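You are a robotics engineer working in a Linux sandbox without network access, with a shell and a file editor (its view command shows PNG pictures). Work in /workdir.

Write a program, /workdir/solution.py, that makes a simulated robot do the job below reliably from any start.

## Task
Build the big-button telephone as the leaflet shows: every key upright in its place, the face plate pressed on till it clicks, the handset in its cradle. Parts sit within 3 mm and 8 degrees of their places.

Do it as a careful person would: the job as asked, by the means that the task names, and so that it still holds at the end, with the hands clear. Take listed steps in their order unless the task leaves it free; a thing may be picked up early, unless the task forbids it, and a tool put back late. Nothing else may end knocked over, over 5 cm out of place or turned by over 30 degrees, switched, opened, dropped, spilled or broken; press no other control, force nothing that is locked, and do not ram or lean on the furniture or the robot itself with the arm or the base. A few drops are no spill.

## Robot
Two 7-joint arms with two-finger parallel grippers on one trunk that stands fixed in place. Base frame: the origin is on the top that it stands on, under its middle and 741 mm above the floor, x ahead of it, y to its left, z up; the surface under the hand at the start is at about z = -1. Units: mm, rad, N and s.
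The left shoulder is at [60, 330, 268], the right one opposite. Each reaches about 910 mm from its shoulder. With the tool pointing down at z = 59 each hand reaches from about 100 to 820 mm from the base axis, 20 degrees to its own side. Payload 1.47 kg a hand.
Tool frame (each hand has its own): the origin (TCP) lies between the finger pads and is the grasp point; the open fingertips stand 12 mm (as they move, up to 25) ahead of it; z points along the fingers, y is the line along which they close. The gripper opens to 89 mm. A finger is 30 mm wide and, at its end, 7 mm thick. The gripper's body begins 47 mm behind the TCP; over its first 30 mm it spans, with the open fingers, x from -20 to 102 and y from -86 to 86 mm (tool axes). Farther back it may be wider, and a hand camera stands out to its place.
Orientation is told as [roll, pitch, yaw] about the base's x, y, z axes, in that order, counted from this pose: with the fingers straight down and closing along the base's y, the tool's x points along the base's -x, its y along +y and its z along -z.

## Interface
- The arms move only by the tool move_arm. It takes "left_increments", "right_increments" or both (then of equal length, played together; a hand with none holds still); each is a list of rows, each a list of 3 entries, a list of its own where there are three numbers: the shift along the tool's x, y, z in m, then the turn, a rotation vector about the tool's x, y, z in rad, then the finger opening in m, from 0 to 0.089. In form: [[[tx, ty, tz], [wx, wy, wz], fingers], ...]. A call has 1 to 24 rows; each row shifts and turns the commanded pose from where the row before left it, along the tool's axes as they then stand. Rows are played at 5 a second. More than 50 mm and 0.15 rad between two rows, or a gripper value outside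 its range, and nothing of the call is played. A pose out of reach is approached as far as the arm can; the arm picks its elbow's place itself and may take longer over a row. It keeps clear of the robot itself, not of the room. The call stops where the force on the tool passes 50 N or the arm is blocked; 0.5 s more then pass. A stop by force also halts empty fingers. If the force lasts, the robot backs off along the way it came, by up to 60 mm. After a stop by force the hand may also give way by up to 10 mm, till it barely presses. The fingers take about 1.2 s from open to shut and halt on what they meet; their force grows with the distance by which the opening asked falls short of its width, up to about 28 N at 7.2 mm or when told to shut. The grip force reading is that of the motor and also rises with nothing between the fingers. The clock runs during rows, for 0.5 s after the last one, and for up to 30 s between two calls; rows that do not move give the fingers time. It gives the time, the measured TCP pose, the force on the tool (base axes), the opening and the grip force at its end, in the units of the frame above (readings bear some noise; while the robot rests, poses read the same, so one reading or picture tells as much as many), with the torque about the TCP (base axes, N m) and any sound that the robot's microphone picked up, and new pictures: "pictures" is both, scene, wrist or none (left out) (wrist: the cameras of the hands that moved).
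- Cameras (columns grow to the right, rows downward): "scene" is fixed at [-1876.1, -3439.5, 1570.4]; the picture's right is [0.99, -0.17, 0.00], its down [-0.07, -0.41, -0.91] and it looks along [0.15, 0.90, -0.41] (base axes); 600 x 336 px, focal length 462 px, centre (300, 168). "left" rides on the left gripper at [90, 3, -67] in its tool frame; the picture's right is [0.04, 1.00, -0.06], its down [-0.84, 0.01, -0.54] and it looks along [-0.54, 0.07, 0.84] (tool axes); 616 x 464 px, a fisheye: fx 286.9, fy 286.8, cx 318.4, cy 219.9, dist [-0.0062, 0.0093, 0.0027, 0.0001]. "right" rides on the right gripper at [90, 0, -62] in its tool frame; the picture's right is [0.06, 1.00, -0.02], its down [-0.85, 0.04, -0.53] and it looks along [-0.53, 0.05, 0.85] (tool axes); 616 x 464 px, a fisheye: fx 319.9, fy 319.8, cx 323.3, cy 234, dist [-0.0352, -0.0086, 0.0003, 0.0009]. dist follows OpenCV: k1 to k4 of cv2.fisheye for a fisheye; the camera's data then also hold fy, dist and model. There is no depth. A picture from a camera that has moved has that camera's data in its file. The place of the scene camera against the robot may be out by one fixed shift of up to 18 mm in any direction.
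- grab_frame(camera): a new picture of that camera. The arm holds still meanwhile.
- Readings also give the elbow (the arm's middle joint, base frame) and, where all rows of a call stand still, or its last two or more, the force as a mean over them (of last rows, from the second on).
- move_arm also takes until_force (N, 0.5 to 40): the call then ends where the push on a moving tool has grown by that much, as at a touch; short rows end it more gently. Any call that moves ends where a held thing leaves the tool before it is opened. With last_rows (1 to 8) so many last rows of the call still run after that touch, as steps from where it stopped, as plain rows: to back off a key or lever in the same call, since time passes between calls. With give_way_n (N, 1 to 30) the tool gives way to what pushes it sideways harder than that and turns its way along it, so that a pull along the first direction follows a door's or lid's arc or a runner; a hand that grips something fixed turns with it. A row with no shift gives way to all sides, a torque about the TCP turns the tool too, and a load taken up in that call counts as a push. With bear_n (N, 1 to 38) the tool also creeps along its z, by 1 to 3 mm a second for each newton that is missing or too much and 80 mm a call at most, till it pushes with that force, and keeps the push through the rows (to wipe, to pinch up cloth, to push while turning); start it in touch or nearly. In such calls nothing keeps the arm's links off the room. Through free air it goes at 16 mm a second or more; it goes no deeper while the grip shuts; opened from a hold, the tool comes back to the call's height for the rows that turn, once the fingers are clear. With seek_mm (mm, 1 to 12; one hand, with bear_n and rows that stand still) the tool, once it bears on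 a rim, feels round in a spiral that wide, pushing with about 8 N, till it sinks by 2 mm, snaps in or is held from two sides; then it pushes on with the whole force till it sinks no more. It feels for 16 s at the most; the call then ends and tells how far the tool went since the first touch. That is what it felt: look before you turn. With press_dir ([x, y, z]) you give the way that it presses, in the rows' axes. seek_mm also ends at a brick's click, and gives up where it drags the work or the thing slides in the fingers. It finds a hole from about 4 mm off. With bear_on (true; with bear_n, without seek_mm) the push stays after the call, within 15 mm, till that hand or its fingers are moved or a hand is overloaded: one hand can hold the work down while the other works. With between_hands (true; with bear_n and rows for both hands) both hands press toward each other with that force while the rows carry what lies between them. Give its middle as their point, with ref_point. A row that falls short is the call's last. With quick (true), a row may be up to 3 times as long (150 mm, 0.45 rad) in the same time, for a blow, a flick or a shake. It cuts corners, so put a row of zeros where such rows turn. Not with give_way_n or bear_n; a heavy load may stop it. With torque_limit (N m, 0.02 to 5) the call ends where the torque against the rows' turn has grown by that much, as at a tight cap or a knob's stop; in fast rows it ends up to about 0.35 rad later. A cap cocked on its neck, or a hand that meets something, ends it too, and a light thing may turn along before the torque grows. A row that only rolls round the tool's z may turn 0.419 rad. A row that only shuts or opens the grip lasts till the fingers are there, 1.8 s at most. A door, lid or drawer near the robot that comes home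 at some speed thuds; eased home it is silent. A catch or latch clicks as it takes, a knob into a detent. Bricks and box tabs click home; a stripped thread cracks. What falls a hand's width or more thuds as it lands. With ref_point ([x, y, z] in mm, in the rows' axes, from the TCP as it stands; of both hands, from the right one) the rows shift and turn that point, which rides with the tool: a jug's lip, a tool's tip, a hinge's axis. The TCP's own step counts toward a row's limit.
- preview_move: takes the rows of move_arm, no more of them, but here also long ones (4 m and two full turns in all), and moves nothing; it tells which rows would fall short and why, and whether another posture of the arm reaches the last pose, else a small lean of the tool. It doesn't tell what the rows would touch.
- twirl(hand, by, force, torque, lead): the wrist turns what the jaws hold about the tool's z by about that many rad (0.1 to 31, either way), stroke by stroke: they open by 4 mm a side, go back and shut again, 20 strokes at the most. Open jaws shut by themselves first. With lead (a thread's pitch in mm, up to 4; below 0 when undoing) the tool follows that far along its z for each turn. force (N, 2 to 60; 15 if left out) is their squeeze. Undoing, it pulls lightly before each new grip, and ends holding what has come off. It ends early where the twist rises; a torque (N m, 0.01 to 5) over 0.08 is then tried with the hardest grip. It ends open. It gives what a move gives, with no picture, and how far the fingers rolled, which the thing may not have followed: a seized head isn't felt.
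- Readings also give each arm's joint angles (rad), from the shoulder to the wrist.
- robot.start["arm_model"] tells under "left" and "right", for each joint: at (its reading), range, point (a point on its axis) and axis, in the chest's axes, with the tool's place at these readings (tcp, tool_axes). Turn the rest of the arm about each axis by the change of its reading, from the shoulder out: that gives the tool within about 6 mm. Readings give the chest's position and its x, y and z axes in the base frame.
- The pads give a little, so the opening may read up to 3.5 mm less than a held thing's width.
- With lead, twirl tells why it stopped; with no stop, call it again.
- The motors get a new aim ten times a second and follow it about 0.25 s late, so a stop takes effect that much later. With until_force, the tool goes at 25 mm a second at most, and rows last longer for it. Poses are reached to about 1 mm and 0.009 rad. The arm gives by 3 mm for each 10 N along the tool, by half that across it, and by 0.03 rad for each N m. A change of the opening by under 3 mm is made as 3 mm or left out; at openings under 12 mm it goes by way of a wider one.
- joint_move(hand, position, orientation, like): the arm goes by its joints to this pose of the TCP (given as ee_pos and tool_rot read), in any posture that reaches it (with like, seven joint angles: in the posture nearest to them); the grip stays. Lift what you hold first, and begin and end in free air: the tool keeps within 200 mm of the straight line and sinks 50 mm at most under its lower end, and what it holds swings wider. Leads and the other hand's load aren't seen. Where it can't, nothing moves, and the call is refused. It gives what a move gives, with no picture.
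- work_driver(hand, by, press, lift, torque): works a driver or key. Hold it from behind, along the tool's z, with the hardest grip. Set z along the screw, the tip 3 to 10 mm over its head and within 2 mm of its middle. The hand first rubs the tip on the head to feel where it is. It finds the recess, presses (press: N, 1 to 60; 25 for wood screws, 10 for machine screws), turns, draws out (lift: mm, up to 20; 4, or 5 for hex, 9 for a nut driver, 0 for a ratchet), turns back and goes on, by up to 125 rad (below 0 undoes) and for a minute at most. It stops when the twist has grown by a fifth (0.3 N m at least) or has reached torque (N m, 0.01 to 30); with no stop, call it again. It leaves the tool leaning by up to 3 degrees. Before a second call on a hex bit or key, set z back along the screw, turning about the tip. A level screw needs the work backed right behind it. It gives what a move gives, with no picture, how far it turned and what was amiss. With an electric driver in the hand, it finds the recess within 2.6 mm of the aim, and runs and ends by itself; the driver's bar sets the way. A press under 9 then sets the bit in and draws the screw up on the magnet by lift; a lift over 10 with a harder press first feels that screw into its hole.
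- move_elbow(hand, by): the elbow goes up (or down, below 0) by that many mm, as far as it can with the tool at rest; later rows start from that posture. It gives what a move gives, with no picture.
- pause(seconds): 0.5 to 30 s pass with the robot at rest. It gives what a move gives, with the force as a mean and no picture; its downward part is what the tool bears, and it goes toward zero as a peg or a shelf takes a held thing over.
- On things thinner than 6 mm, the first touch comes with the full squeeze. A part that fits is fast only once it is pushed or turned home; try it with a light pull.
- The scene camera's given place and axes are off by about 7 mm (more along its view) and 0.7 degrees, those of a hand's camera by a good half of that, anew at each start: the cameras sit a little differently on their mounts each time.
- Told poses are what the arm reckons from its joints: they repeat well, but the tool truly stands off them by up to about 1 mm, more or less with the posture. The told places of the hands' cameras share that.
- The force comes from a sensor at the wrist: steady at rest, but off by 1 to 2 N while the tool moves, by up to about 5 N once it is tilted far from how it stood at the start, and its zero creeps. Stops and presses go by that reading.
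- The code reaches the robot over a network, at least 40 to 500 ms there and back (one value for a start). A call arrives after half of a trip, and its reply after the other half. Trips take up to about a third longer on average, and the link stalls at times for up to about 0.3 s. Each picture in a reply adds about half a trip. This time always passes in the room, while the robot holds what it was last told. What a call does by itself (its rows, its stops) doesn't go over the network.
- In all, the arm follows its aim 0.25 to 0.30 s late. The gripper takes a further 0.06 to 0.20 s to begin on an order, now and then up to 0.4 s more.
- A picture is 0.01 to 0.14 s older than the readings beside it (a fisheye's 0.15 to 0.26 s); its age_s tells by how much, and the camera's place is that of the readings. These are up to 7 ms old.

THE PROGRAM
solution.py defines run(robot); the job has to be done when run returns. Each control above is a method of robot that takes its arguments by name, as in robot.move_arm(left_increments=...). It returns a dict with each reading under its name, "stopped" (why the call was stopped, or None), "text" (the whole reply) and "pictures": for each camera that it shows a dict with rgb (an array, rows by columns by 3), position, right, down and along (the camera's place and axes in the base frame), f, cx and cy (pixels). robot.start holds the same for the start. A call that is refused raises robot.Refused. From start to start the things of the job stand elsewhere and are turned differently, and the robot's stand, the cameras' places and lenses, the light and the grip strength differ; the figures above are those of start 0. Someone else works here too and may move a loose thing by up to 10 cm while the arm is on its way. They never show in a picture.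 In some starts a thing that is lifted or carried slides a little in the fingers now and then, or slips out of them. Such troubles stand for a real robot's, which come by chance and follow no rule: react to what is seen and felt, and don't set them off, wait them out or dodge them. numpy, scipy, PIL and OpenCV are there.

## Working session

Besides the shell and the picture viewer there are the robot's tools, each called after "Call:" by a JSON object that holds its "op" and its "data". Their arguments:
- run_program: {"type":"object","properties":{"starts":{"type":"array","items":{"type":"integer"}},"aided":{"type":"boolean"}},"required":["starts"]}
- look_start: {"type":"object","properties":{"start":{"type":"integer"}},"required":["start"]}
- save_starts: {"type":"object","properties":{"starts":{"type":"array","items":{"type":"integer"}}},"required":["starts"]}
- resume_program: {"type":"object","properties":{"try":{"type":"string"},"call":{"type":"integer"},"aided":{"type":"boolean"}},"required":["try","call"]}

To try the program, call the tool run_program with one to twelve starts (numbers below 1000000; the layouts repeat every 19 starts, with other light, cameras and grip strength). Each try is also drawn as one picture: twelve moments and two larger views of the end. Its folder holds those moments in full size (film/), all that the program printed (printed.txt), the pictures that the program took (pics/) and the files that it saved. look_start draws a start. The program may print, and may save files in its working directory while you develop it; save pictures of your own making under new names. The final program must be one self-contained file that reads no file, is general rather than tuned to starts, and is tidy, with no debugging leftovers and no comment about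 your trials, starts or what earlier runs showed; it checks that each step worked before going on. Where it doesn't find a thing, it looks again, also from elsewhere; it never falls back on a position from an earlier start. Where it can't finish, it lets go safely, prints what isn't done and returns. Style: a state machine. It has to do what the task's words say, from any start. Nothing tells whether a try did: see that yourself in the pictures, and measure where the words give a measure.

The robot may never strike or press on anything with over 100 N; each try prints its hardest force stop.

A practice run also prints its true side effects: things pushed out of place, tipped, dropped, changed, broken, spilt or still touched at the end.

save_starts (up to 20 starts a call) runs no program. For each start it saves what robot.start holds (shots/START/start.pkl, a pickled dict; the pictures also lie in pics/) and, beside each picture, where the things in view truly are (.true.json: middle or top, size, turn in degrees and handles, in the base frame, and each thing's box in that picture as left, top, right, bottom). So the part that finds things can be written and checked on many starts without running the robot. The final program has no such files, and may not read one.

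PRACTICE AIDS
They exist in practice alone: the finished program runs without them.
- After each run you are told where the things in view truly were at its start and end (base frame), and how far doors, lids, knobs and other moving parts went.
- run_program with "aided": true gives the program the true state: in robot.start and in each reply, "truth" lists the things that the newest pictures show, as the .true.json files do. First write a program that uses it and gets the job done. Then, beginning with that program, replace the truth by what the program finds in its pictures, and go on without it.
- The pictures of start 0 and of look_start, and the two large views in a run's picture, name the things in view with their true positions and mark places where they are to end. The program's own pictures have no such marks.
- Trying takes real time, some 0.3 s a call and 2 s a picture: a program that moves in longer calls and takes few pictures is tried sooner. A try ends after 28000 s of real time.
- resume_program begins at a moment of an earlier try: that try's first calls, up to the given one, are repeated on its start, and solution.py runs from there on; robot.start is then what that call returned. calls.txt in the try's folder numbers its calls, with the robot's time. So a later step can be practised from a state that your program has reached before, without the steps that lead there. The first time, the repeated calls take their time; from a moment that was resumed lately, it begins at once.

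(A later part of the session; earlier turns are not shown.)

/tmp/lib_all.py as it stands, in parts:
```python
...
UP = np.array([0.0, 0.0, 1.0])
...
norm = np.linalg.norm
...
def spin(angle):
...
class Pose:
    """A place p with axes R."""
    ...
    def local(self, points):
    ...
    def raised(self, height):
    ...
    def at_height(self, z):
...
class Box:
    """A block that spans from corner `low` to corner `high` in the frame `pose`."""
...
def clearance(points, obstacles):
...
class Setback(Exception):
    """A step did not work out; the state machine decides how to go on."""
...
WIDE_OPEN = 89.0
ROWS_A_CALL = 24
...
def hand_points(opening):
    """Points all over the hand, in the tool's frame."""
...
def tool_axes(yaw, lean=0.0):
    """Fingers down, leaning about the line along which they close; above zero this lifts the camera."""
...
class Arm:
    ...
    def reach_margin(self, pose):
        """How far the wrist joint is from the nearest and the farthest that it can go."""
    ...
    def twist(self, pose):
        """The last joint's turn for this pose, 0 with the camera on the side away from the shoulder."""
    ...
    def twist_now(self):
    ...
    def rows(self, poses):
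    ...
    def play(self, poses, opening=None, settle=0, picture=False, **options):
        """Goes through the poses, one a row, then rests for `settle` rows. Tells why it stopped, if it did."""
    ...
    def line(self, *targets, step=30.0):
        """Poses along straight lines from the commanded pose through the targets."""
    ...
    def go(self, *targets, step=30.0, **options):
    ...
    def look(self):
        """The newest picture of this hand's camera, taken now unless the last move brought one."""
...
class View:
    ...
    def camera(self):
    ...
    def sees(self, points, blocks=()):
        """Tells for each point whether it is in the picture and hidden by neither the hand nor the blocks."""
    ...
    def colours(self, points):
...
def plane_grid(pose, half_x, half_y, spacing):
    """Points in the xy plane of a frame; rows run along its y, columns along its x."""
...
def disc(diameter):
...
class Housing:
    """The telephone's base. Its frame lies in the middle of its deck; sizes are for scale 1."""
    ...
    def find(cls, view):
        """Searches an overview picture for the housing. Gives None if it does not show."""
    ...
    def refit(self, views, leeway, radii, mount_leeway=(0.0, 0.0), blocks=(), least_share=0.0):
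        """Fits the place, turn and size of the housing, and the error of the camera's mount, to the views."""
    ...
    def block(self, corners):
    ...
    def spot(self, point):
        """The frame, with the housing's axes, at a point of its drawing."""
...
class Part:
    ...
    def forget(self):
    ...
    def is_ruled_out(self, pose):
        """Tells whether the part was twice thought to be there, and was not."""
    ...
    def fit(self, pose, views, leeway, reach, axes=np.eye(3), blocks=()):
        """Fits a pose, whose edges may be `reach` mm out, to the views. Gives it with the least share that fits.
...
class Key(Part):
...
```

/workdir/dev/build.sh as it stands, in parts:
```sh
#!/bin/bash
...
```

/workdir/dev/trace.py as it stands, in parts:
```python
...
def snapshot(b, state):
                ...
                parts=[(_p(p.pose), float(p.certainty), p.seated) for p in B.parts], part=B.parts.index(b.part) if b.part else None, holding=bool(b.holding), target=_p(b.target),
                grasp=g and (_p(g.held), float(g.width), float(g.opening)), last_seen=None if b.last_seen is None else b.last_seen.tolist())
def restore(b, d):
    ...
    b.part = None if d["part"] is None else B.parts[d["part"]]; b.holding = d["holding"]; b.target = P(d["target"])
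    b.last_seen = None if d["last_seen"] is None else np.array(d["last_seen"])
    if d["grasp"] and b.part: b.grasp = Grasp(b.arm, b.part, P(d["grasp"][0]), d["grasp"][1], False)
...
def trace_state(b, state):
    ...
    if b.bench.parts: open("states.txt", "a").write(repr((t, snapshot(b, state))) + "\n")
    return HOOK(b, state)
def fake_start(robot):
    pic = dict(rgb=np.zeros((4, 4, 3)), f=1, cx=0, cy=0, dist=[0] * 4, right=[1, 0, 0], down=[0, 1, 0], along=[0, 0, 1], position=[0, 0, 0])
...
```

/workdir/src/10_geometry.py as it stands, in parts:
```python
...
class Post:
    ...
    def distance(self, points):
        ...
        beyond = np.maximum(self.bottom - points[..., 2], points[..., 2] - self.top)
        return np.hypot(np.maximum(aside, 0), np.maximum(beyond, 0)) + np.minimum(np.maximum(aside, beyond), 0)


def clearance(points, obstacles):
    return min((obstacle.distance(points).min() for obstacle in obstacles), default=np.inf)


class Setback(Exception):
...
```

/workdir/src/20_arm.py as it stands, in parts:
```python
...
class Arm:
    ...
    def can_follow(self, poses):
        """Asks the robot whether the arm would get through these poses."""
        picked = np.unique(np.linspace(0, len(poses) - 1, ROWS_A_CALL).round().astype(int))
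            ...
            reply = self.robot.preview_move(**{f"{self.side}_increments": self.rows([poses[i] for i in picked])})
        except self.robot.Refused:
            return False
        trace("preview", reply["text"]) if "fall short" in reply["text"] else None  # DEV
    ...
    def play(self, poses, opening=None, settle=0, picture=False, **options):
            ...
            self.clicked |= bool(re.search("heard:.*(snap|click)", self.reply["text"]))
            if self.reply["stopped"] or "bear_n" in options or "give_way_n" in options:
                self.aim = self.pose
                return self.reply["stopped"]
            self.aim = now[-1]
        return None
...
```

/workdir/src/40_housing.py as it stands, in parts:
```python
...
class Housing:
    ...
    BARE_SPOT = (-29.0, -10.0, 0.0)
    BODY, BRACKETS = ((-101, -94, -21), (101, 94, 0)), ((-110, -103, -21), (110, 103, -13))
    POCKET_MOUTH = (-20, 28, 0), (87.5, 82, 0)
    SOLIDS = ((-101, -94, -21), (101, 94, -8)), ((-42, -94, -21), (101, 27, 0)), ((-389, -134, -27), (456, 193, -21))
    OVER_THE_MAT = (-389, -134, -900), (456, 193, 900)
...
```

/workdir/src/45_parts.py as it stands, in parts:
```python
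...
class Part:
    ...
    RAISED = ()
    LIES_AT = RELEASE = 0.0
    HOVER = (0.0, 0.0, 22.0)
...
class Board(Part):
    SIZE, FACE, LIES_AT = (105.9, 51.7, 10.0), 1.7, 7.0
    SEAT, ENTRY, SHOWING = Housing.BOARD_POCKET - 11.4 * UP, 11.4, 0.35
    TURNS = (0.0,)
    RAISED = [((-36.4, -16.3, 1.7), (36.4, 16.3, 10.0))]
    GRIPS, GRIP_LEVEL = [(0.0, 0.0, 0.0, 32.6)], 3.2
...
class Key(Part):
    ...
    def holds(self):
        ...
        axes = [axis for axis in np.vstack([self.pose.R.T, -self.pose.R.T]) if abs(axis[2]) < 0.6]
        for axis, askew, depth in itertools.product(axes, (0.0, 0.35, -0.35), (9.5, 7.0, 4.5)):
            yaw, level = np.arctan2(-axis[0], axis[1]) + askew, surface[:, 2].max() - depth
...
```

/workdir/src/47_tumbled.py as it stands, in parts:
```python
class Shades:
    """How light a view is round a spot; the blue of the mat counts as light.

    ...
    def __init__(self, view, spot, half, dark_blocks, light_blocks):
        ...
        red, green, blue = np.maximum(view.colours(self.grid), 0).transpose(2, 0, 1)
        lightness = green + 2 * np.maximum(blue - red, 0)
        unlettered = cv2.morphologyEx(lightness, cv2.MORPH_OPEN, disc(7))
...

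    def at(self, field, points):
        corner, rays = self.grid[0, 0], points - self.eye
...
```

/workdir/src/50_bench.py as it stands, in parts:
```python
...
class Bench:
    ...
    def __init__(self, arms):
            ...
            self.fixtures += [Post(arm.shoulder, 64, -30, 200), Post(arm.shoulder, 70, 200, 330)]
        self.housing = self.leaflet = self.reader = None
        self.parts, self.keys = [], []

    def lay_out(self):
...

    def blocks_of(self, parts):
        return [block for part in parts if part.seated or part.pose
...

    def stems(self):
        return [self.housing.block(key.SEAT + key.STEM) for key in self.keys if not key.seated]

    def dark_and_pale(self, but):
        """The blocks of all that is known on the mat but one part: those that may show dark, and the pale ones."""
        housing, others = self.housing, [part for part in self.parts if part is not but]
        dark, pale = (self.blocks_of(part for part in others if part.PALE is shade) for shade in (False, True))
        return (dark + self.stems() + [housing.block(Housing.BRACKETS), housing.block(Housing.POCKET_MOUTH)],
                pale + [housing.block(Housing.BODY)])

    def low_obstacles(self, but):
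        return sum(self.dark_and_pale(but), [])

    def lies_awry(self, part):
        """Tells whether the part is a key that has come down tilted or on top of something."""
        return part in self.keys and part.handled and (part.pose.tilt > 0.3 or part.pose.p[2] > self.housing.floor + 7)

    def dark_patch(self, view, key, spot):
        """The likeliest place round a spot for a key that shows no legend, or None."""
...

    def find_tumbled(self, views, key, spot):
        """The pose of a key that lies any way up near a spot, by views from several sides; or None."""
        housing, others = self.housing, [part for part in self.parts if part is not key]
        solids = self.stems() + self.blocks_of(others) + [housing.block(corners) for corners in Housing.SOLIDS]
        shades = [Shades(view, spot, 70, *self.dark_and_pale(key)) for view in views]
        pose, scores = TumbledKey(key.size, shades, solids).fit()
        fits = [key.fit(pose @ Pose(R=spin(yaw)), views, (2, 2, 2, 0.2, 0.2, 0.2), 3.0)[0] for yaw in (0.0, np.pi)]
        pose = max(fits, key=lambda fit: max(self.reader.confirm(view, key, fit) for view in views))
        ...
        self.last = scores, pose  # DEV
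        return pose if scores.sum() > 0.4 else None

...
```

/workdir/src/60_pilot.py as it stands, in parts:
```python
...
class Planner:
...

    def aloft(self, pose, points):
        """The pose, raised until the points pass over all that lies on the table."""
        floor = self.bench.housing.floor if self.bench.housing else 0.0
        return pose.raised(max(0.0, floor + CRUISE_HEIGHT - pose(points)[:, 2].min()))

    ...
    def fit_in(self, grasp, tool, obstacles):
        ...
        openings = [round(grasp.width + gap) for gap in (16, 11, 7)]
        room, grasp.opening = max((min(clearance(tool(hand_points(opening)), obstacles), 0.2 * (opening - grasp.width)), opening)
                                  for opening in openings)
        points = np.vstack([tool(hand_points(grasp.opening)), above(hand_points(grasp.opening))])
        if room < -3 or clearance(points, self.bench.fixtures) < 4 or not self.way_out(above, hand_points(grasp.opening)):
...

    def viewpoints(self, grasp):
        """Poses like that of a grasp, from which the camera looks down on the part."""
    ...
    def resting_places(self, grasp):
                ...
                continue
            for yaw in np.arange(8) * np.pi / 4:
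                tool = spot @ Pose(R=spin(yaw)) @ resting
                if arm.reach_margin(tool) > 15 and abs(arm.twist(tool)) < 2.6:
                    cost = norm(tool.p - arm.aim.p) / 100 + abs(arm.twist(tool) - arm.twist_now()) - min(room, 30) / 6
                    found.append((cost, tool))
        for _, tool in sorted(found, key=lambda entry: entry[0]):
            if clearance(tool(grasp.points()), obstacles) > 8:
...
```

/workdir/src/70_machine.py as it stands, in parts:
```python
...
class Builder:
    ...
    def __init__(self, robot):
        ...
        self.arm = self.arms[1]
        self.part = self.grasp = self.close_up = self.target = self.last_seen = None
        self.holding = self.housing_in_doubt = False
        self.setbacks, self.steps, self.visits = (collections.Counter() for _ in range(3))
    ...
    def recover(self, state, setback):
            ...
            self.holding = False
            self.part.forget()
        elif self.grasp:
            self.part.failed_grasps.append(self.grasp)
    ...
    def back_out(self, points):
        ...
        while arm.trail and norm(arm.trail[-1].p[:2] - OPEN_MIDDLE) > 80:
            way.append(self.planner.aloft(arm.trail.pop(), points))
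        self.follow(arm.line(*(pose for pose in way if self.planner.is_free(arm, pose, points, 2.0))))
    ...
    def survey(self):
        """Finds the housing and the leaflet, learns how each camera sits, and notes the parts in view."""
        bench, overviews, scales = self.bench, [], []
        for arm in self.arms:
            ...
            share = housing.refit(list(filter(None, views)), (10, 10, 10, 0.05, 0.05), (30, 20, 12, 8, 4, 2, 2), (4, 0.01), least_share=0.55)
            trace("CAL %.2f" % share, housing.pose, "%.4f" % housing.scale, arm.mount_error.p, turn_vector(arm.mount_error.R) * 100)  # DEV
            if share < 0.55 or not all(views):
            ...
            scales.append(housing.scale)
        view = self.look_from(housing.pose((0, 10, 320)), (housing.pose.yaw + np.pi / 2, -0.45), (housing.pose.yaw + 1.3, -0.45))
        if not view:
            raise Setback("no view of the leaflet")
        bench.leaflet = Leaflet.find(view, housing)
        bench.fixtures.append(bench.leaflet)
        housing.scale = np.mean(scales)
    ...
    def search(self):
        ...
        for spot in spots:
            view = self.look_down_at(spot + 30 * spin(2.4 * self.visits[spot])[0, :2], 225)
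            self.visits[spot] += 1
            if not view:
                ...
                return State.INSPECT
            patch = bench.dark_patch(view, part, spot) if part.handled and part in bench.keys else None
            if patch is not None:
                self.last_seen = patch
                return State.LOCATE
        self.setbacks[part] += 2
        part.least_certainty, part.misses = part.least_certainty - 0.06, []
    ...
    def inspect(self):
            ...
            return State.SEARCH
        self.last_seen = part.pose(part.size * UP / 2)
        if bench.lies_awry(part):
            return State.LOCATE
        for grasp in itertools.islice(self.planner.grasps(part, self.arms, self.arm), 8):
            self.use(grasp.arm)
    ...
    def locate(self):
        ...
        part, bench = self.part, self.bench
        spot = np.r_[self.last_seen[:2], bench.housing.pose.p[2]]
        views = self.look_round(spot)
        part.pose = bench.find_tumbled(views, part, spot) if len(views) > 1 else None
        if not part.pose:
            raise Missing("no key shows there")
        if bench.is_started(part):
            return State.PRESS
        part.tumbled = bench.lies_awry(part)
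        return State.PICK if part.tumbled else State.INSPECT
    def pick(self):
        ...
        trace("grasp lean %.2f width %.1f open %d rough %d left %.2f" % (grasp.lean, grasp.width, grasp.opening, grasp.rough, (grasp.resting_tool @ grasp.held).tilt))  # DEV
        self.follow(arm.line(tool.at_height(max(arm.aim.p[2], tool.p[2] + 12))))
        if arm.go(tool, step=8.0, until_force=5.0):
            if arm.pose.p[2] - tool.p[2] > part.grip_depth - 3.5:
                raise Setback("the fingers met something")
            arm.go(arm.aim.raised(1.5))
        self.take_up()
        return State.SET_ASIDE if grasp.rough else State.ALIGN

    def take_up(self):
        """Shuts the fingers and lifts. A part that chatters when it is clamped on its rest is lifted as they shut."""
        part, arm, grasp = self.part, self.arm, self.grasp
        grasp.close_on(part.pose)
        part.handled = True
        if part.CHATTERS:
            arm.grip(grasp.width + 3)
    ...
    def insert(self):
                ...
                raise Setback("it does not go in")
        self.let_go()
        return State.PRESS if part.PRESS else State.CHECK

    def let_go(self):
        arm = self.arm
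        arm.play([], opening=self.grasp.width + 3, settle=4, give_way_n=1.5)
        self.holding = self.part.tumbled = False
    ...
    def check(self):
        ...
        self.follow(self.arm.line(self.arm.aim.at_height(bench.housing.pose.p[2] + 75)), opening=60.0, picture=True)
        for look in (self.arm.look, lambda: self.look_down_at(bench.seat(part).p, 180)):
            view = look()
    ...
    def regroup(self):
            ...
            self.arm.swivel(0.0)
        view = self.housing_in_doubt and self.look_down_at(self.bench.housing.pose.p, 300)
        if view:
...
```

```bash
cd /workdir && export OMP_NUM_THREADS=1 OPENBLAS_NUM_THREADS=1 && grep -m1 -B3 -A8 "arm was blocked" runs/020_start25/log.txt | sed -E 's/ +/ /g; s/ cpu .*//' | cut -c1-330; python3 - <<'EOF'
import sys; sys.path.insert(0, "/workdir/dev")
from data import *
last=None
for f in sorted(glob.glob("/workdir/runs/020_start7/w*.pkl")):
    d=pickle.load(open(f,"rb")); t=d["truth"].get("two keycap")
    if t and t["centre"]!=last: print(f[-7:-4], t["centre"], t["tilt"]); last=t["centre"]
EOF
```

```text
 preview left hand would fall short: row 9 (row 9: the arm would meet the robot's body; short by 8.0 mm and 0.017 rad; no clear posture reaches the last pose from here; it does with the tool turned by [-0.14, -0.035, 0.227] rad about the base axes)
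 preview left hand would fall short: row 11 (row 11: the arm would meet the robot's body; short by 11.0 mm and 0.017 rad; no clear posture reaches the last pose from here; it does with the tool turned by [-0.14, -0.035, 0.227] rad about the base axes)
 preview left hand would fall short: row 19 (row 19: the arm would meet the robot's body; short by 12.0 mm and 0.017 rad; no clear posture reaches the last pose from here; it does with the tool turned by [-0.14, -0.035, 0.227] rad about the base axes)
 mv l t3238.3 n16 [ 158.9 -249.2 89.5] rot [-5. 52.8 53. ] e [16.8 15.4 12.4] F [-2.7 -0.1 1. ] w 41.6 0.1 q [ 0.1 1.1 1.1 2.2 -0.7 -0. -0.7] stopped in row 14 (left hand): the arm was blocked (arm near the robot's body); the commanded pose is now the measured one ['stops so far: 1']
key #, inspect: stopped in row 14 (left hand): the arm was blocked (arm near the robot's body); the commanded pose is now the measured one
## regroup key # t3238.3
 mv l t3243.4 n20 [479.8 440.5 332.1] rot [ -0.1 0.3 -179.8] e [-0.2 0.5 2.1] F [-1.8 0.1 0.1] w 41.6 0.1 q [-1.9 0.6 2. 1.9 -0.5 1.5 0.2] ['stops so far: 1']
 mv l t3246.7 n1 [479.9 440.6 331.9] rot [ -0.2 0.2 -179.7] e [-0.1 0.5 0.5] F [-2.1 0.2 -0.4] w 41.6 0.0 q [-0.3 -0.2 0. 1.9 0. 1.4 -0.3] {'swivel': 0.0} ['stops so far: 1']
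 mv l t3252.4 n24 [389.2 5.1 225.2] rot [ 7. 16. -2.1] e [-0.8 -0.6 0.6] F [-1.8 -0.4 -0.3] w 88.8 0.1 q [ 0.4 0.2 0.4 1.8 0. 1.5 -2.4] ['stops so far: 1']
 mv l t3254.2 n6 [376.6 -56.3 210.1] rot [ 0.2 19.9 -25.6] e [-0.8 -0.9 0.6] F [-1.9 0.2 0. ] w 88.8 0.0 q [ 0.4 0.4 0.5 1.6 -0. 1.5 -2.7] ['stops so far: 1']
 view 337 
## inspect key # t3254.2
000 [349.0, -284.0, 6.0] 0
048 [324.0, 33.0, 30.0] 90
092 [291.0, -163.0, 6.0] 180
097 [411.0, -160.0, 9.0] 90
100 [432.0, -135.0, 6.0] 0
105 [437.0, -153.0, 9.0] 90
108 [457.0, -133.0, 10.0] 14
113 [457.0, -132.0, 10.0] 14
116 [459.0, -132.0, 10.0] 14
202 [458.0, -132.0, 10.0] 14
206 [460.0, -131.0, 10.0] 20
209 [453.0, -148.0, 12.0] 90
212 [619.0, -658.0, -741.0] 180
```

```bash
cd /workdir && awk '/view 211 /{p=1} p{print; n++} n>14{exit}' runs/020_start7/log.txt | sed -E 's/ +/ /g; s/ e \[[^]]*\]//; s/ q \[[^]]*\]//; s/ cpu .*//' | cut -c1-200; grep -h -A7 "grasp lean" runs/016_start{19,22}/log.txt | grep -B1 "## align" | grep -E -B1 "handset|plate|board" | sed -E 's/ +/ /g; s/ e \[[^]]*\]//; s/ q \[[^]]*\]//; s/ cpu .*//' | cut -c1-120
```

```text
 view 211 
 tumbled dark 0.72 light 0.01 [0.08 0.08 0.05 0.05] (447.5, -142.7, 11.7) yaw 142.0 tilt 88.9 TRUE-est [-61.8 147.6 15.2] yaw 83 tilt 180
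## pick key 0 t2120.9
 mv r t2127.2 n24 [ 454.9 -147.4 78.4] rot [ 0.3 -10.3 143.1] F [0.3 0.2 0. ] w 35.3 0.1 
 mv r t2128.6 n4 [ 454.3 -147.3 62.6] rot [ 0.3 -10.3 143.3] F [0.4 0.3 0.1] w 35.3 0.1 
 grasp lean 1.37 width 18.9 open 35 rough 1 left 0.37
 mv r t2129.4 n1 [ 454.4 -147.3 62.7] rot [ 0.2 -10.3 143.3] F [0.4 0.2 0.1] w 35.3 0.0 
 mv r t2130.8 n3 [ 454.8 -146.9 42.3] rot [ 0.3 -10.3 143.3] F [0.4 0. 0.1] w 35.3 0.1 {'until_force': 5.0} 
 mv r t2132.1 n1 [ 454.7 -146.8 42.2] rot [ 0.3 -10.3 143.3] F [ 0.4 0.1 -0.1] w 19.3 28.1 
 mv r t2133.1 n2 [ 454.2 -146.8 56.8] rot [ 0.3 -10.3 143.3] F [ 0.5 0.3 -0.1] w 19.3 27.9 
## set_aside key 0 t2133.1
 mv r t2136.7 n13 [ 433.1 -128.9 47.1] rot [ -0.1 57.4 -174.8] F [ 0.5 -0.5 -0.6] w 19.3 27.8 
 mv r t2138.5 n9 [ 433.4 -129.1 32.4] rot [ 0.1 57.3 -174.8] F [-0.4 -1. 1.1] w 19.3 27.7 {'until_force': 3.0} stopped in row 6 (right hand): the force on the tool changed by as much as was asked; the
 mv r t2140.1 n5 [ 433.4 -129.2 32.3] rot [ 0.1 57.4 -174.8] F [ 0.7 -0.8 -0.4] w 22.7 0.9 {'give_way_n': 1.5} 
 mv r t2141.1 n2 [ 432.7 -129.2 43.1] rot [ 0.1 57.3 -174.8] F [ 0.6 -0.7 -0.7] w 22.7 1.0 
```

```bash
cd /workdir && export OMP_NUM_THREADS=1 OPENBLAS_NUM_THREADS=1 && PYTHONPATH=dev python3 - <<'EOF'
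from ed import *
between("20", '''        """Asks the robot whether the arm would get through these poses."""''', "        except self.robot.Refused:\n            return False", '''        """Asks the robot whether the arm would get through these poses, less those that matter least to the way."""
        poses, track = list(poses), np.array([np.r_[pose.p, 50 * pose.R.ravel()] for pose in [self.aim] + poses])
        while len(poses) > ROWS_A_CALL:
            steps = norm(np.diff(track, axis=0), axis=1)
            least = np.argmin(steps[1:] + steps[:-1] - norm(track[2:] - track[:-2], axis=1))
            track = np.delete(track, least + 1, axis=0)
            del poses[least]
        try:
            reply = self.robot.preview_move(**{f"{self.side}_increments": self.rows(poses)})
''')
sub("20", '''            if self.reply["stopped"] or "bear_n" in options or "give_way_n" in options:
                self.aim = self.pose
                return self.reply["stopped"]
''', '''            stopped = self.reply["stopped"] or ("the arm fell short" if "out of reach" in self.reply["text"] else None)
            if stopped or "bear_n" in options or "give_way_n" in options:
                self.aim = self.pose
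                return stopped
''')
sub("10", '''        return np.hypot(np.maximum(aside, 0), np.maximum(beyond, 0)) + np.minimum(np.maximum(aside, beyond), 0)
''', '''        return np.hypot(np.maximum(aside, 0), np.maximum(beyond, 0)) + np.minimum(np.maximum(aside, beyond), 0)

    def entry(self, eye, points, margin=0.0):
        """As for the block round it."""
        bounds = Box(np.r_[self.centre - self.radius, self.bottom], np.r_[self.centre + self.radius, self.top])
        return bounds.entry(eye, points, margin)
''')
# bench
sub("50", '''        self.housing = self.leaflet = self.reader = None
        self.parts, self.keys = [], []
''', '''        self.feet = [Box((-86, -86, -20), (86, 86, 6), Pose(arm.shoulder).at_height(0.0)) for arm in arms]
        self.housing = self.leaflet = self.reader = None
        self.parts, self.keys, self.overviews = [], [], []
''')
between("50", "    def dark_patch(", "    def find_tumbled", '''    def clutter(self, spot, radius):
        """0 if the mat round a spot showed bare in an overview, and up to 1 if something lay there."""
        grid = plane_grid(spot, radius, radius, 2.0)
        blues = [view.colours(grid)[..., 2] for view in self.overviews if view.sees(spot.p[None]).all()]
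        return min([1.0] + [30 * np.mean(blue < 0.65 * np.percentile(blue, 80)) for blue in blues])

    def dark_patch(self, view, key, spot):
        """The likeliest place round a spot for a key that shows no legend, or None."""
        dark, pale = self.dark_and_pale(key)
        shades = Shades(view, np.r_[spot[:2], self.housing.pose.p[2]], 130, dark + self.fixtures + self.feet, pale)
        return next((patch for patch in shades.patches() if not key.is_ruled_out(Pose(patch))), None)

''')
# planner
sub("60", '''    def aloft(self, pose, points):''', '''    def aloft(self, pose, points, height=CRUISE_HEIGHT):''')
sub("60", "floor + CRUISE_HEIGHT - pose", "floor + height - pose")
sub("60", '''        room, grasp.opening = max((min(clearance(tool(hand_points(opening)), obstacles), 0.2 * (opening - grasp.width)), opening)
                                  for opening in openings)
''', '''        shut, *rooms = (clearance(tool(hand_points(opening)), obstacles) for opening in [round(grasp.width)] + openings)
        room, grasp.opening = max((min(room, shut + 1.5, 0.2 * (opening - grasp.width)), opening)
                                  for room, opening in zip(rooms, openings))
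''')
sub("60", "    def viewpoints(self, grasp):", '''    def sights(self, arm, spot, eye, attitudes=()):
        """Tool poses with the camera at `eye`, by (yaw, lean); unless these are given, those that show the spot."""
        heading, any_attitude = np.arctan2(eye[1] - arm.shoulder[1], eye[0] - arm.shoulder[0]), not attitudes
        for yaw, lean in attitudes or [(heading + arm.outward * aside, lean) for lean in (0.35, 0.55, 0.0, -0.3)
                                       for aside in (0.5, 1.1, 1.8, 2.8, -0.8, -1.5, -2.4)]:
            pose = Pose(eye, tool_axes(yaw, lean)) @ Pose(-arm.camera_in_tool.p)
            right, down, along = (pose @ arm.camera_in_tool).local(spot)
            shows = abs(right) < 0.75 * along and -0.55 * along < down < 0.4 * along - 0.3 * abs(right)
            if (shows or not any_attitude) and self.is_free(arm, pose, hand_points(WIDE_OPEN), 12.0):
                yield pose

    def viewpoints(self, grasp):''')
sub("60", '''            for yaw in np.arange(8) * np.pi / 4:
                tool = spot @ Pose(R=spin(yaw)) @ resting
                if arm.reach_margin(tool) > 15 and abs(arm.twist(tool)) < 2.6:
                    cost = norm(tool.p - arm.aim.p) / 100 + abs(arm.twist(tool) - arm.twist_now()) - min(room, 30) / 6
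                    found.append((cost, tool))
''', '''            cost = 5 * self.bench.clutter(spot, radius + 10) + norm(spot.p - arm.aim.p) / 100 - min(room, 30) / 6
            for yaw in np.arange(8) * np.pi / 4:
                tool = spot @ Pose(R=spin(yaw)) @ resting
                if arm.reach_margin(tool) > 15 and abs(arm.twist(tool)) < 2.6:
                    found.append((cost + abs(arm.twist(tool) - arm.twist_now()), tool))
''')
sub("45", "(9.5, 7.0, 4.5)", "(9.5, 7.0, 4.5, 3.0)")
EOF
sed -n '/def look_from/,/def refit_housing/p' src/70_machine.py | head -5; cat dev/resume.py
```

```text
    def look_from(self, eye, *attitudes):
        """A view with the camera at `eye`, in the first (yaw, lean) that the working arm can take up, or None."""
        poses = [Pose(eye, tool_axes(*attitude)) @ Pose(-self.arm.camera_in_tool.p) for attitude in attitudes]
        poses = [pose for pose in poses if self.planner.is_free(self.arm, pose, hand_points(WIDE_OPEN), 12.0)]
        return self.arm.look() if self.travel(*poses[:3], opening=WIDE_OPEN, picture=True) else None
#!/usr/bin/env python3
"""resume.py RUN 'state part' [occurrence] [extra.py] : builds a dev solution that resumes there; prints the call number"""
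import sys, re, subprocess
run, what = sys.argv[1:3]; occ = int(sys.argv[3]) if len(sys.argv) > 3 else 0; extra = sys.argv[4:]
d = f"/workdir/runs/{run}/"
lines = [l for l in open(d + "log.txt") if l.startswith("## ") and not l.startswith("## survey")]
snaps = open(d + "states.txt").read().splitlines()
i = [k for k, l in enumerate(lines) if l.startswith("## " + what + " t")][occ]
t, snap = eval(snaps[i].replace("np.float64", ""))
calls = [l for l in open(d + "calls.txt")]
open("/tmp/resume_main.py", "w").write(f"\nSNAP = {snap!r}\ndef MAIN(robot):\n    fake_start(robot)\n    b = Builder(robot); b.run(restore(b, SNAP))\n")
subprocess.run(["/workdir/dev/build.sh", "dev", "/tmp/resume_main.py"] + extra)
print(lines[i].strip()); print("".join(l[:90].rstrip() + "\n" for l in calls if any(abs(float(x) - t) < .16 for x in re.findall(r"\d+\.\d+", l[:40])[:1])))
```

```bash
cd /workdir && export OMP_NUM_THREADS=1 OPENBLAS_NUM_THREADS=1 && PYTHONPATH=dev python3 - <<'EOF'
from ed import *
between("60", "    def sights(self", "    def viewpoints(self", '''    def stances(self, arm, eye, *attitudes):
        """The free ones of the tool poses that have the camera at `eye` and one of these (yaw, lean)."""
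        poses = [Pose(eye, tool_axes(*attitude)) @ Pose(-arm.camera_in_tool.p) for attitude in attitudes]
        return (pose for pose in poses if self.is_free(arm, pose, hand_points(WIDE_OPEN), 12.0))

    def sights(self, arm, spot, eye):
        """Up to three free tool poses that have the camera at `eye` and the spot well in its view."""
        def shows(pose):
            right, down, along = (pose @ arm.camera_in_tool).local(spot)
            return abs(right) < 0.75 * along and -0.55 * along < down < 0.4 * along - 0.3 * abs(right)

        heading = np.arctan2(eye[1] - arm.shoulder[1], eye[0] - arm.shoulder[0])
        attitudes = [(heading + arm.outward * aside, lean)
                     for lean in (0.35, 0.55, 0.0, -0.3) for aside in (0.5, 1.1, 1.8, 2.8, -0.8, -1.5, -2.4)]
        return list(itertools.islice(filter(shows, self.stances(arm, eye, *attitudes)), 3))

''')
between("70", "    def look_from(self", "    def refit_housing", '''    def look_from(self, arm, poses, opening=WIDE_OPEN):
        """A view from the first of these tool poses that the arm gets to, or None."""
        poses = list(poses)
        if poses:
            self.use(arm)
        return arm.look() if self.travel(*poses, opening=opening, picture=True) else None

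    def look_at(self, spot, *offsets, arms=None):
        """A view of a spot from the first of these offsets that a hand's camera gets to, or None."""
        for arm in arms or sorted(self.arms, key=lambda arm: -arm.outward * spot[1] - 150 * (arm is self.arm)):
            view = self.look_from(arm, sum((self.planner.sights(arm, spot, spot + offset) for offset in offsets), []))
            if view:
                return view
        return None

''')
sub("70", "way.append(self.planner.aloft(arm.trail.pop(), points))", "way.append(self.planner.aloft(arm.trail.pop(), points, CRUISE_HEIGHT - 14))")
between("70", "        bench, overviews, scales = self.bench", "            trace(\"CAL", '''        bench, stances, overviews, scales = self.bench, self.planner.stances, [], []
        for arm in self.arms:
            side, shift = arm.outward, 40 * spin(2.4 * self.setbacks[None])[0] * min(self.setbacks[None], 2)
            view = self.look_from(arm, stances(arm, shift + (290.0, 40 + 150 * side, 400.0), (0.2 * side, 0.25)))
            housing = view and Housing.find(view)
            if not housing:
                raise Setback("the housing does not show")
            bench.housing, views = housing, [view]
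            for yaw, lean, back, height in ((0.0, 0.5, 0, 150), (1.4, -0.2, 110, 130), (2.8, 0.15, 60, 140)):
                eye = housing.pose.p + spin(side * yaw) @ (-back, 0, height)
                views.append(self.look_from(arm, stances(arm, eye, (side * yaw, lean), (side * (yaw + 0.3), lean))))
            share = housing.refit(list(filter(None, views)), (10, 10, 10, 0.05, 0.05), (30, 20, 12, 8, 4, 2, 2),
                                  mount_leeway=(4, 0.01), least_share=0.55)
''')
sub("70", '''        view = self.look_from(housing.pose((0, 10, 320)), (housing.pose.yaw + np.pi / 2, -0.45), (housing.pose.yaw + 1.3, -0.45))
''', '''        attitudes = [(housing.pose.yaw + yaw, -0.45) for yaw in (np.pi / 2, 1.3)]
        view = self.look_from(arm, stances(arm, housing.pose((0, 10, 320)), *attitudes))
''')
sub("70", '''        bench.leaflet = Leaflet.find(view, housing)
''', '''        bench.leaflet, bench.overviews = Leaflet.find(view, housing), overviews
''')
sub("70", '''            view = self.look_down_at(spot + 30 * spin(2.4 * self.visits[spot])[0, :2], 225)
''', '''            view = self.look_at(np.r_[spot, housing.floor] + 30 * spin(2.4 * self.visits[spot])[0], 225 * UP)
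''')
between("70", "        for grasp in itertools.islice(self.planner.grasps(part, self.arms, self.arm), 8):", "        part.forget()\n        bench.notice(self.close_up", '''        inward, expected = np.r_[OPEN_MIDDLE - part.pose.p[:2], 0.0], part.pose
        offsets = [(170 + part.size.max() / 4) * UP + share * inward for share in (0.0, 0.2, 0.4)]
        for grasp in itertools.islice(self.planner.grasps(part, self.arms, self.arm), 8):
            self.grasp, viewpoints = grasp, () if grasp.rough else self.planner.viewpoints(grasp)
            self.close_up = (self.look_from(grasp.arm, viewpoints, grasp.opening)
                             or self.look_at(expected.p, *offsets, arms=[grasp.arm]))
            if self.close_up:
                break
        else:
            part.forget()
            raise Setback("out of reach")
''')
sub("70", '''        views = self.look_round(spot)
''', '''        offsets = [spin(swerve) @ offset for offset in ((100, 0, 148), (90, 0, 210)) for swerve in (0.0, 0.7, -0.7)]
        views = [self.look_at(spot, *offsets @ spin(side)) for side in (2.1, 0.0, -2.1)]
        views = list(filter(None, views))
''')
sub("70", "self.look_down_at(bench.seat(part).p, 180)", "self.look_at(bench.seat(part).p, 165 * UP)")
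sub("70", "self.look_down_at(self.bench.housing.pose.p, 300)", "self.look_at(self.bench.housing.pose.p, 280 * UP)")
sub("70", '''        grasp.close_on(part.pose)
        part.handled = True
''', '''        grasp.close_on(part.pose)
        part.handled = True
''')
sub("70", '''        self.follow(arm.line(tool.at_height(max(arm.aim.p[2], tool.p[2] + 12))))
        if arm.go''', '''        self.follow(arm.line(tool.at_height(max(arm.aim.p[2], tool.p[2] + 12))))
        unloaded = arm.force
        if arm.go''')
sub("70", '''        self.take_up()
        return State.SET_ASIDE''', '''        self.take_up()
        if grasp.rough and norm(arm.force - unloaded) > 2.0 + part.WEIGHT:
            arm.go(tool, step=4.0, until_force=8.0)
            self.let_go(grasp.opening)
            raise Setback("it is caught on something")
        return State.SET_ASIDE''')
sub("70", '''    def let_go(self):
        arm = self.arm
        arm.play([], opening=self.grasp.width + 3, settle=4, give_way_n=1.5)''', '''    def let_go(self, opening):
        arm = self.arm
        arm.play([], opening=opening, settle=4, give_way_n=1.5)''')
sub("70", '''        self.let_go()
        return State.PRESS''', '''        self.let_go(grasp.width + 3)
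        return State.PRESS''')
sub("70", '''                self.let_go()
''', '''                self.let_go(grasp.width + 16)
''')
sub("70", '''            self.let_go()
        self.park()''', '''            self.let_go(self.grasp.opening)
        self.park()''')
sub("45", "    LIES_AT = RELEASE = 0.0", "    LIES_AT = RELEASE = WEIGHT = 0.0")
EOF
grep -h -B1 -E "^## align (handset|face plate|circuit board|key 1 )" runs/016_start{19,22}/log.txt | sed -E 's/ +/ /g; s/ e \[[^]]*\]//; s/ q \[[^]]*\]//; s/ cpu .*//; s/.*F /F /' | grep -v "^--" | paste - - 
cat > dev/t_patch.py <<'EOF'
"""dark patches in search views after drops"""
import sys; sys.path.insert(0, "/workdir/dev")
from data import *
def one(run):
    out = []; dropped = set(); last = None
    for s in steps(run):
        if s["state"] == "align": dropped.add(s["name"])
        if s["state"] != "search" or s["name"] not in dropped or not s["views"]: continue
        for n, v in load(run, s["views"]).items():
            B, p = bench_of(s["snap"])
            for k in B.keys:
                t = v.truth.get(TRUE_NAME[k.name])
                if k is not p and not k.seated and t: k.pose = true_pose(t).raised(-6.6)
            if TRUE_NAME[p.name] not in v.truth: continue
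            t = np.array(v.truth[TRUE_NAME[p.name]]["centre"]); spot = np.r_[v.camera.p[:2], B.housing.pose.p[2]]
            dark, pale = B.dark_and_pale(p); S = Shades(v, spot, 130, dark + B.fixtures + B.feet, pale); P = S.patches()
            tt = v.camera.p + (t - v.camera.p) * (spot[2] - v.camera.p[2]) / (t[2] - v.camera.p[2])
            others = np.array([k.pose.p for k in B.keys if k is not p and not k.seated and k.pose] + [[0, 0, 999]])
            P = [q for q in P if norm(others - q, axis=1).min() > 38 or norm(q - tt) < 16]
            visible = abs(tt - spot).max() < 110 and v.sees(t[None])[0]
            rank = next((i for i, q in enumerate(P) if norm(q - tt) < 16), None)
            false = P[:rank] if rank is not None else P
            out.append((run, n, visible, rank, [(crop(v, q, 55, 1.0, [q]), "F%d" % n) for q in false] + ([(crop(v, t, 55, 1.0), "miss%d" % n)] if visible and rank is None else [])))
    return out
R = pmap(one, runs(sys.argv[1]))
print(len(R), "views; visible", sum(r[2] for r in R), "ranks", collections.Counter(r[3] for r in R if r[2]), "false in others", sum(len(r[4]) for r in R if not r[2]))
ims = sum((r[4] for r in R), []); ims = ims[::1 + len(ims) // 60]
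if ims: save("m.png", tile([i[0] for i in ims], 12, [i[1] for i in ims]))
EOF
python3 dev/t_patch.py '020_start29,020_start36,020_start7,020_start5'
```

```text
F [ 0.1 -0.3 -0.8] w 32.5 27.9 	## align circuit board t90.2
F [ 0.2 -0.1 -0.3] w 19.1 27.9 	## align key 1 t246.1
F [ 0.1 -0.2 -1. ] w 13.6 27.5 	## align face plate t766.7
F [ 0.6 -0.6 -0.9] w 13.6 27.7 	## align face plate t829.4
F [ 0. 0. -1.6] w 46.4 27.8 	## align handset t882.0
F [ 0. 0.3 -1.5] w 46.4 27.2 	## align handset t893.7
F [-0.3 0.2 -0.4] w 33.6 27.5 	## align circuit board t102.2
F [-0.2 0.5 0. ] w 20.0 27.7 	## align key 1 t228.0
F [-0.9 -0.2 -0.4] w 14.1 27.7 	## align face plate t776.7
F [-1. 0.2 -1.1] w 47.7 27.1 	## align handset t816.4
118 views; visible 71 ranks Counter({0: 66, None: 3, 1: 2}) false in others 30
```

View /workdir/view/m.png

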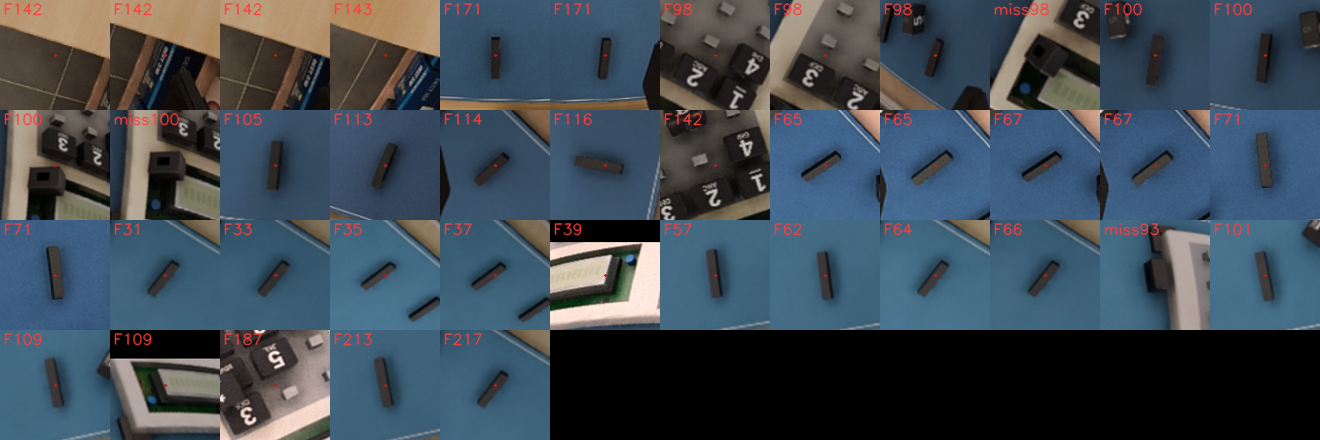

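```bash
cd /workdir && export OMP_NUM_THREADS=1 OPENBLAS_NUM_THREADS=1 && PYTHONPATH=dev python3 - <<'EOF'
from ed import *
between("47", "        lightness = green", "    def at(self", '''        lightness = green + 2 * np.maximum(blue - red, 0) + 2 * np.maximum(green - np.maximum(red, blue), 0)
        unlettered = cv2.morphologyEx(lightness, cv2.MORPH_OPEN, disc(7))
        thick, ground = (cv2.morphologyEx(unlettered, cv2.MORPH_CLOSE, disc(width)) for width in (11, 41))
        darkness = np.clip((0.5 - thick / np.maximum(ground, np.median(thick) + 1)) / 0.12, -1, 1) * view.sees(self.grid)
        dark, light = (np.min([block.entry(self.eye, self.grid, margin) for block in blocks], axis=0)
                       for blocks, margin in ((dark_blocks, 1.0), (light_blocks, 0.0)))
        darkness[(cv2.morphologyEx(np.uint8(dark < light), cv2.MORPH_CLOSE, disc(9)) > 0) & (darkness > 0)] = 0.0
        self.darkness, self.levels = cv2.GaussianBlur(np.float32(darkness), (0, 0), 1.0), np.log(lightness + 8)

''')
sub("47", "the blue of the mat counts as light", "the blue of the mat and the green of the board count as light")
sub("50", '''        return (dark + self.stems() + [housing.block(Housing.BRACKETS), housing.block(Housing.POCKET_MOUTH)],
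                pale + [housing.block(Housing.BODY)])
''', '''        return dark + self.stems(), pale + [self.housing.block(Housing.BODY)]
''')
sub("50", '''        housing, others = self.housing, [part for part in self.parts if part is not but]
        dark, pale = (self.blocks_of(part for part in others if part.PALE is shade) for shade in (False, True))''',
'''        others = [part for part in self.parts if part is not but]
        dark, pale = (self.blocks_of(part for part in others if part.PALE is shade) for shade in (False, True))''')
sub("50", "return sum(self.dark_and_pale(but), [])", "return sum(self.dark_and_pale(but), [self.housing.block(Housing.BRACKETS)])")
sub("40", "    POCKET_MOUTH = (-20, 28, 0), (87.5, 82, 0)\n", "")
sub("45", "11.4, 0.35\n    TURNS = (0.0,)\n", "11.4, 0.35\n    TURNS, PALE = (0.0,), True\n")
sub("45", "    LIES_AT = RELEASE = WEIGHT = 0.0", "    LIES_AT = RELEASE = 0.0")
sub("70", "> 2.0 + part.WEIGHT:", "> 2.6:")
EOF
python3 dev/t_tum.py; python3 dev/t_patch.py '020_start29,020_start36,020_start7,020_start5'
```

```text
start25 94 tilt 90 z 29.0 e [-0.8  5.2  3.3] dt -64 tall 6 [0.2  0.45 0.25] 0.90
start25 97 tilt 180 z 5.0 e [ 0.6 -0.2  2.4] dt -11 tall 5 [0.11 0.74 0.5 ] 1.35
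start25 119 tilt 48 z 39.0 e [ 8.7 15.9 -1.6] dt 116 tall -5 [0.41 0.35 0.47] 1.22
start25 122 tilt 47 z 39.0 e [ 4.3 16.7 -2.9] dt 110 tall 0 [0.38 0.36 0.46] 1.20
start25 268 tilt 16 z 21.0 e [21.2  3.3  2.9] dt 134 tall 5 [0.02 0.37 0.45] 0.84
start25 272 tilt 0 z 19.0 e [22.8  4.4  3. ] dt 155 tall 10 [0.03 0.39 0.41] 0.82
start36 182 tilt 180 z 10.0 e [ 21.4 -20.1   0.4] dt -176 tall 1 [0.4  0.81 0.49] 1.70
65 cases, bad 7 median err 1.0 tilt err 0.9 time 2.7
good scores [0.82 1.25 1.52 1.6 ]
118 views; visible 71 ranks Counter({0: 66, 1: 5}) false in others 42
```

View /workdir/view/m.png

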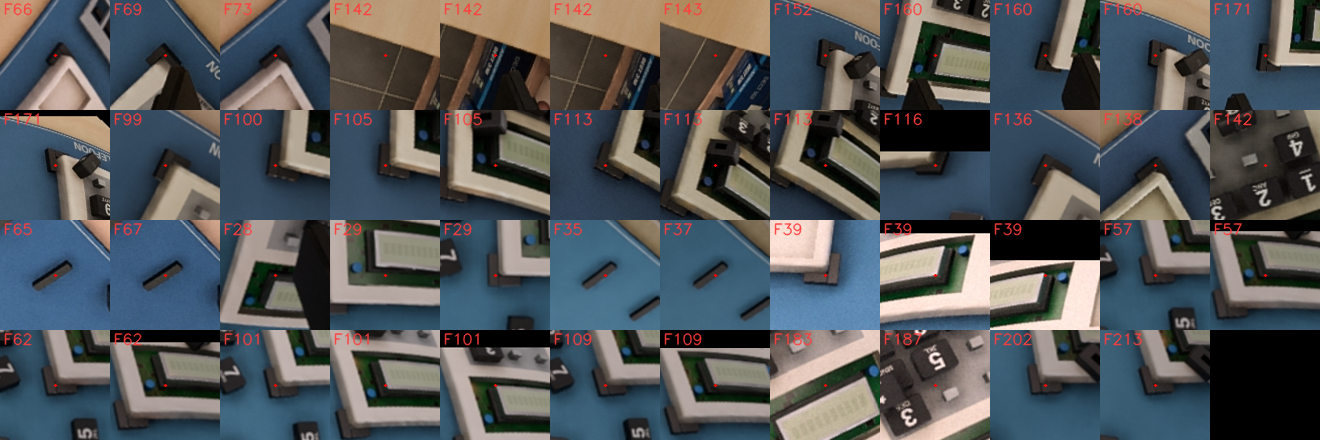

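```bash
cd /workdir && export OMP_NUM_THREADS=1 OPENBLAS_NUM_THREADS=1 && PYTHONPATH=dev python3 - <<'EOF'
from ed import *
between("50", "    def dark_and_pale(", "    def lies_awry", '''    def dark_and_pale(self, but):
        """The blocks of all that is known on the mat but one part: those that may show dark, and the pale ones."""
        dark = self.stems() + [self.housing.block(corners) for corners in Housing.BRACKETS]
        pale = [self.housing.block(Housing.BODY)]
        for part in self.parts:
            if part is not but and (part.seated or part.pose):
                body, *raised = part.blocks(self.seat(part) if part.seated else part.pose)
                (pale if part.PALE else dark).append(body)
                dark += raised
        return dark, pale

    def low_obstacles(self, but):
        return sum(self.dark_and_pale(but), [])

''')
between("50", "    def blocks_of(", "    def stems", "")
sub("50", '''        housing, others = self.housing, [part for part in self.parts if part is not key]
        solids = self.stems() + self.blocks_of(others) + [housing.block(corners) for corners in Housing.SOLIDS]
        shades = [Shades(view, spot, 70, *self.dark_and_pale(key)) for view in views]
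        pose, scores = TumbledKey(key.size, shades, solids).fit()
''', '''        dark, pale = self.dark_and_pale(key)
        solids = dark + pale[1:] + [self.housing.block(corners) for corners in Housing.SOLIDS]
        pose, scores = TumbledKey(key.size, [Shades(view, spot, 70, dark, pale) for view in views], solids).fit()
''')
sub("40", "    BODY, BRACKETS = ((-101, -94, -21), (101, 94, 0)), ((-110, -103, -21), (110, 103, -13))\n", '''    BODY = (-101, -94, -21), (101, 94, 0)
    BRACKETS = [((78 * x, 71 * y, -21), (110 * x, 103 * y, -12)) for x in (-1, 1) for y in (-1, 1)]
''')
EOF
python3 dev/t_patch.py '020_start29,020_start36,020_start7,020_start5'
cat > dev/t_false.py <<'EOF'
import sys; sys.path.insert(0, "/workdir/dev")
from tum import *
def one(run):
    out = []
    for k, (run, s, V, B, p, spot, t) in enumerate(tcases(run)):
        p.pose = B.find_tumbled(V, p, spot); good = B.last[0]
        q = Key(11 if p.number < 11 else 10, p.scale)
        if not p.pose: continue
        d = B.housing.pose.p - spot; sp = spot + 40 * d / norm(d)
        B.find_tumbled(V, q, sp); sc, pose = B.last
        near = min(norm(pose(p.size * UP / 2) - x["centre"]) for n, x in V[-1].truth.items() if "keycap" in n)
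        if near > 10: out.append((good, sc))
    return out
R = np.array(pmap(one, runs("020_start29,020_start36,020_start7,020_start5")))
for i in (0, 1):
    o = R[np.argsort(R[:, i].sum(1)), i]; print(np.c_[o, o.sum(1)][:6] if i == 0 else np.c_[o, o.sum(1)][-8:])
print(len(R), np.median(R[:, 1].sum(1)))
EOF
python3 dev/t_false.py
```

```text
118 views; visible 71 ranks Counter({0: 68, 1: 3}) false in others 22
[[0.1  0.46 0.26 0.82]
 [0.29 0.51 0.35 1.15]
 [0.22 0.57 0.49 1.28]
 [0.26 0.61 0.45 1.33]
 [0.3  0.7  0.33 1.33]
 [0.38 0.59 0.44 1.42]]
[[-0.07  0.33  0.43  0.69]
 [-0.14  0.4   0.48  0.74]
 [ 0.07  0.39  0.28  0.74]
 [-0.13  0.5   0.39  0.76]
 [-0.1   0.47  0.43  0.8 ]
 [-0.05  0.7   0.19  0.83]
 [ 0.15  0.44  0.33  0.92]
 [ 0.19  0.69  0.21  1.09]]
33 0.3991692495800011
```

```bash
cd /workdir && PYTHONPATH=dev python3 - <<'EOF'
from ed import *
sub("50", "return pose if scores.sum() > 0.4 else None", "return pose if scores.min() > 0.03 and scores.sum() > 0.8 else None")
sub("70", '''            patch = bench.dark_patch(view, part, spot) if part.handled and part in bench.keys else None
            if patch is not None:
                self.last_seen = patch
                return State.LOCATE
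''', '''            self.suspect = bench.dark_patch(view, part, spot) if part.handled and part in bench.keys else None
            if self.suspect is not None:
                return State.LOCATE
''')
sub("70", '''        self.last_seen = part.pose(part.size * UP / 2)
''', '''        self.last_seen = self.suspect = part.pose(part.size * UP / 2)
''')
sub("70", "self.target = self.last_seen = None\n        self.holding", "self.target = self.last_seen = self.suspect = None\n        self.holding")
between("70", "        spot = np.r_[self.last_seen[:2], bench.housing.pose.p[2]]", "        if bench.is_started(part):\n            return State.PRESS\n        part.tumbled", '''        spot = np.r_[self.suspect[:2], bench.housing.pose.p[2]]
        offsets = [spin(swerve) @ offset for offset in ((100, 0, 148), (90, 0, 210)) for swerve in (0.0, 0.7, -0.7)]
        views = list(filter(None, [self.look_at(spot, *offsets @ spin(side)) for side in (2.1, 0.0, -2.1)]))
        for view in views[:1]:
            bench.notice(view, bench.keys, bench.housing.floor)
        part.pose = bench.find_tumbled(views, part, spot) if len(views) > 1 else None
        if not part.pose:
            part.misses.append(spot)
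            return State.SEARCH
''')
sub("/workdir/dev/trace.py", "last_seen=None if b.last_seen is None else b.last_seen.tolist())", "last_seen=None if b.last_seen is None else (b.suspect if state is State.LOCATE else b.last_seen).tolist())")
sub("/workdir/dev/trace.py", "    b.last_seen = None if", "    b.last_seen = b.suspect = None if")
sub("/workdir/dev/trace.py", "    return HOOK(b, state)\ndef fake", "    try: return HOOK(b, state)\n    except (Setback, b.robot.Refused) as e: return b.recover(state, e)\ndef fake")
EOF
cat > dev/near.py <<'EOF'

# only the keys that lie close to the robot
def HOOK(b, state):
    p = b.part
    if state is State.INSPECT and (p not in b.bench.keys or p.pose and not p.handled and p.pose.p[0] > 170):
        b.bench.all = getattr(b.bench, "all", list(b.bench.parts)); p.skip = True
        b.bench.parts.remove(p); b.bench.parts.append(p)
        return State.WITHDRAW if all(q.seated or hasattr(q, "skip") for q in b.bench.parts) else State.CHOOSE
    return state
_snap = snapshot
def snapshot(b, state):
    keep = b.bench.parts; b.bench.all = getattr(b.bench, "all", list(keep)); b.bench.parts = b.bench.all
    try: return _snap(b, state)
    finally: b.bench.parts = keep
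EOF
dev/build.sh dev dev/near.py; python3 - <<'EOF'
import glob, pickle, re
seen={}
for d in sorted(glob.glob("/workdir/runs/0*_start*")):
    try: T=pickle.load(open(d+"/w008.pkl","rb"))["truth"]
    except Exception: continue
    n=int(d.split("start")[1])
    seen.setdefault(n%19,{}).update({k.split()[0]:tuple(map(int,t["centre"][:2])) for k,t in T.items() if "keycap" in k})
for l in sorted(seen): print(l, len(seen[l]), {k:v for k,v in seen[l].items() if v[0]<170 or abs(v[1])>450 or v[0]>560})
EOF
```

```text
2068 solution.py
0 12 {}
1 12 {'seven': (102, -174)}
2 12 {'nine': (152, 25), 'hash': (152, -171)}
3 12 {'zero': (162, -244)}
4 12 {'zero': (78, -173)}
5 12 {'hash': (132, -225), 'four': (49, -207), 'nine': (60, 81), 'zero': (61, -134)}
6 12 {'hash': (136, -272)}
7 12 {}
8 12 {'hash': (163, -220), 'six': (97, -166), 'nine': (82, -44)}
9 12 {'four': (88, -193), 'zero': (89, -145)}
10 12 {}
11 12 {}
12 12 {'four': (169, -290), 'hash': (129, -236)}
13 12 {}
14 12 {'zero': (142, -171)}
15 12 {'seven': (167, -217), 'zero': (67, -124)}
16 12 {}
17 12 {'seven': (114, -191), 'nine': (78, 32), 'hash': (154, -124)}
18 12 {'seven': (129, -145), 'nine': (125, 15), 'zero': (-20, -216)}
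```

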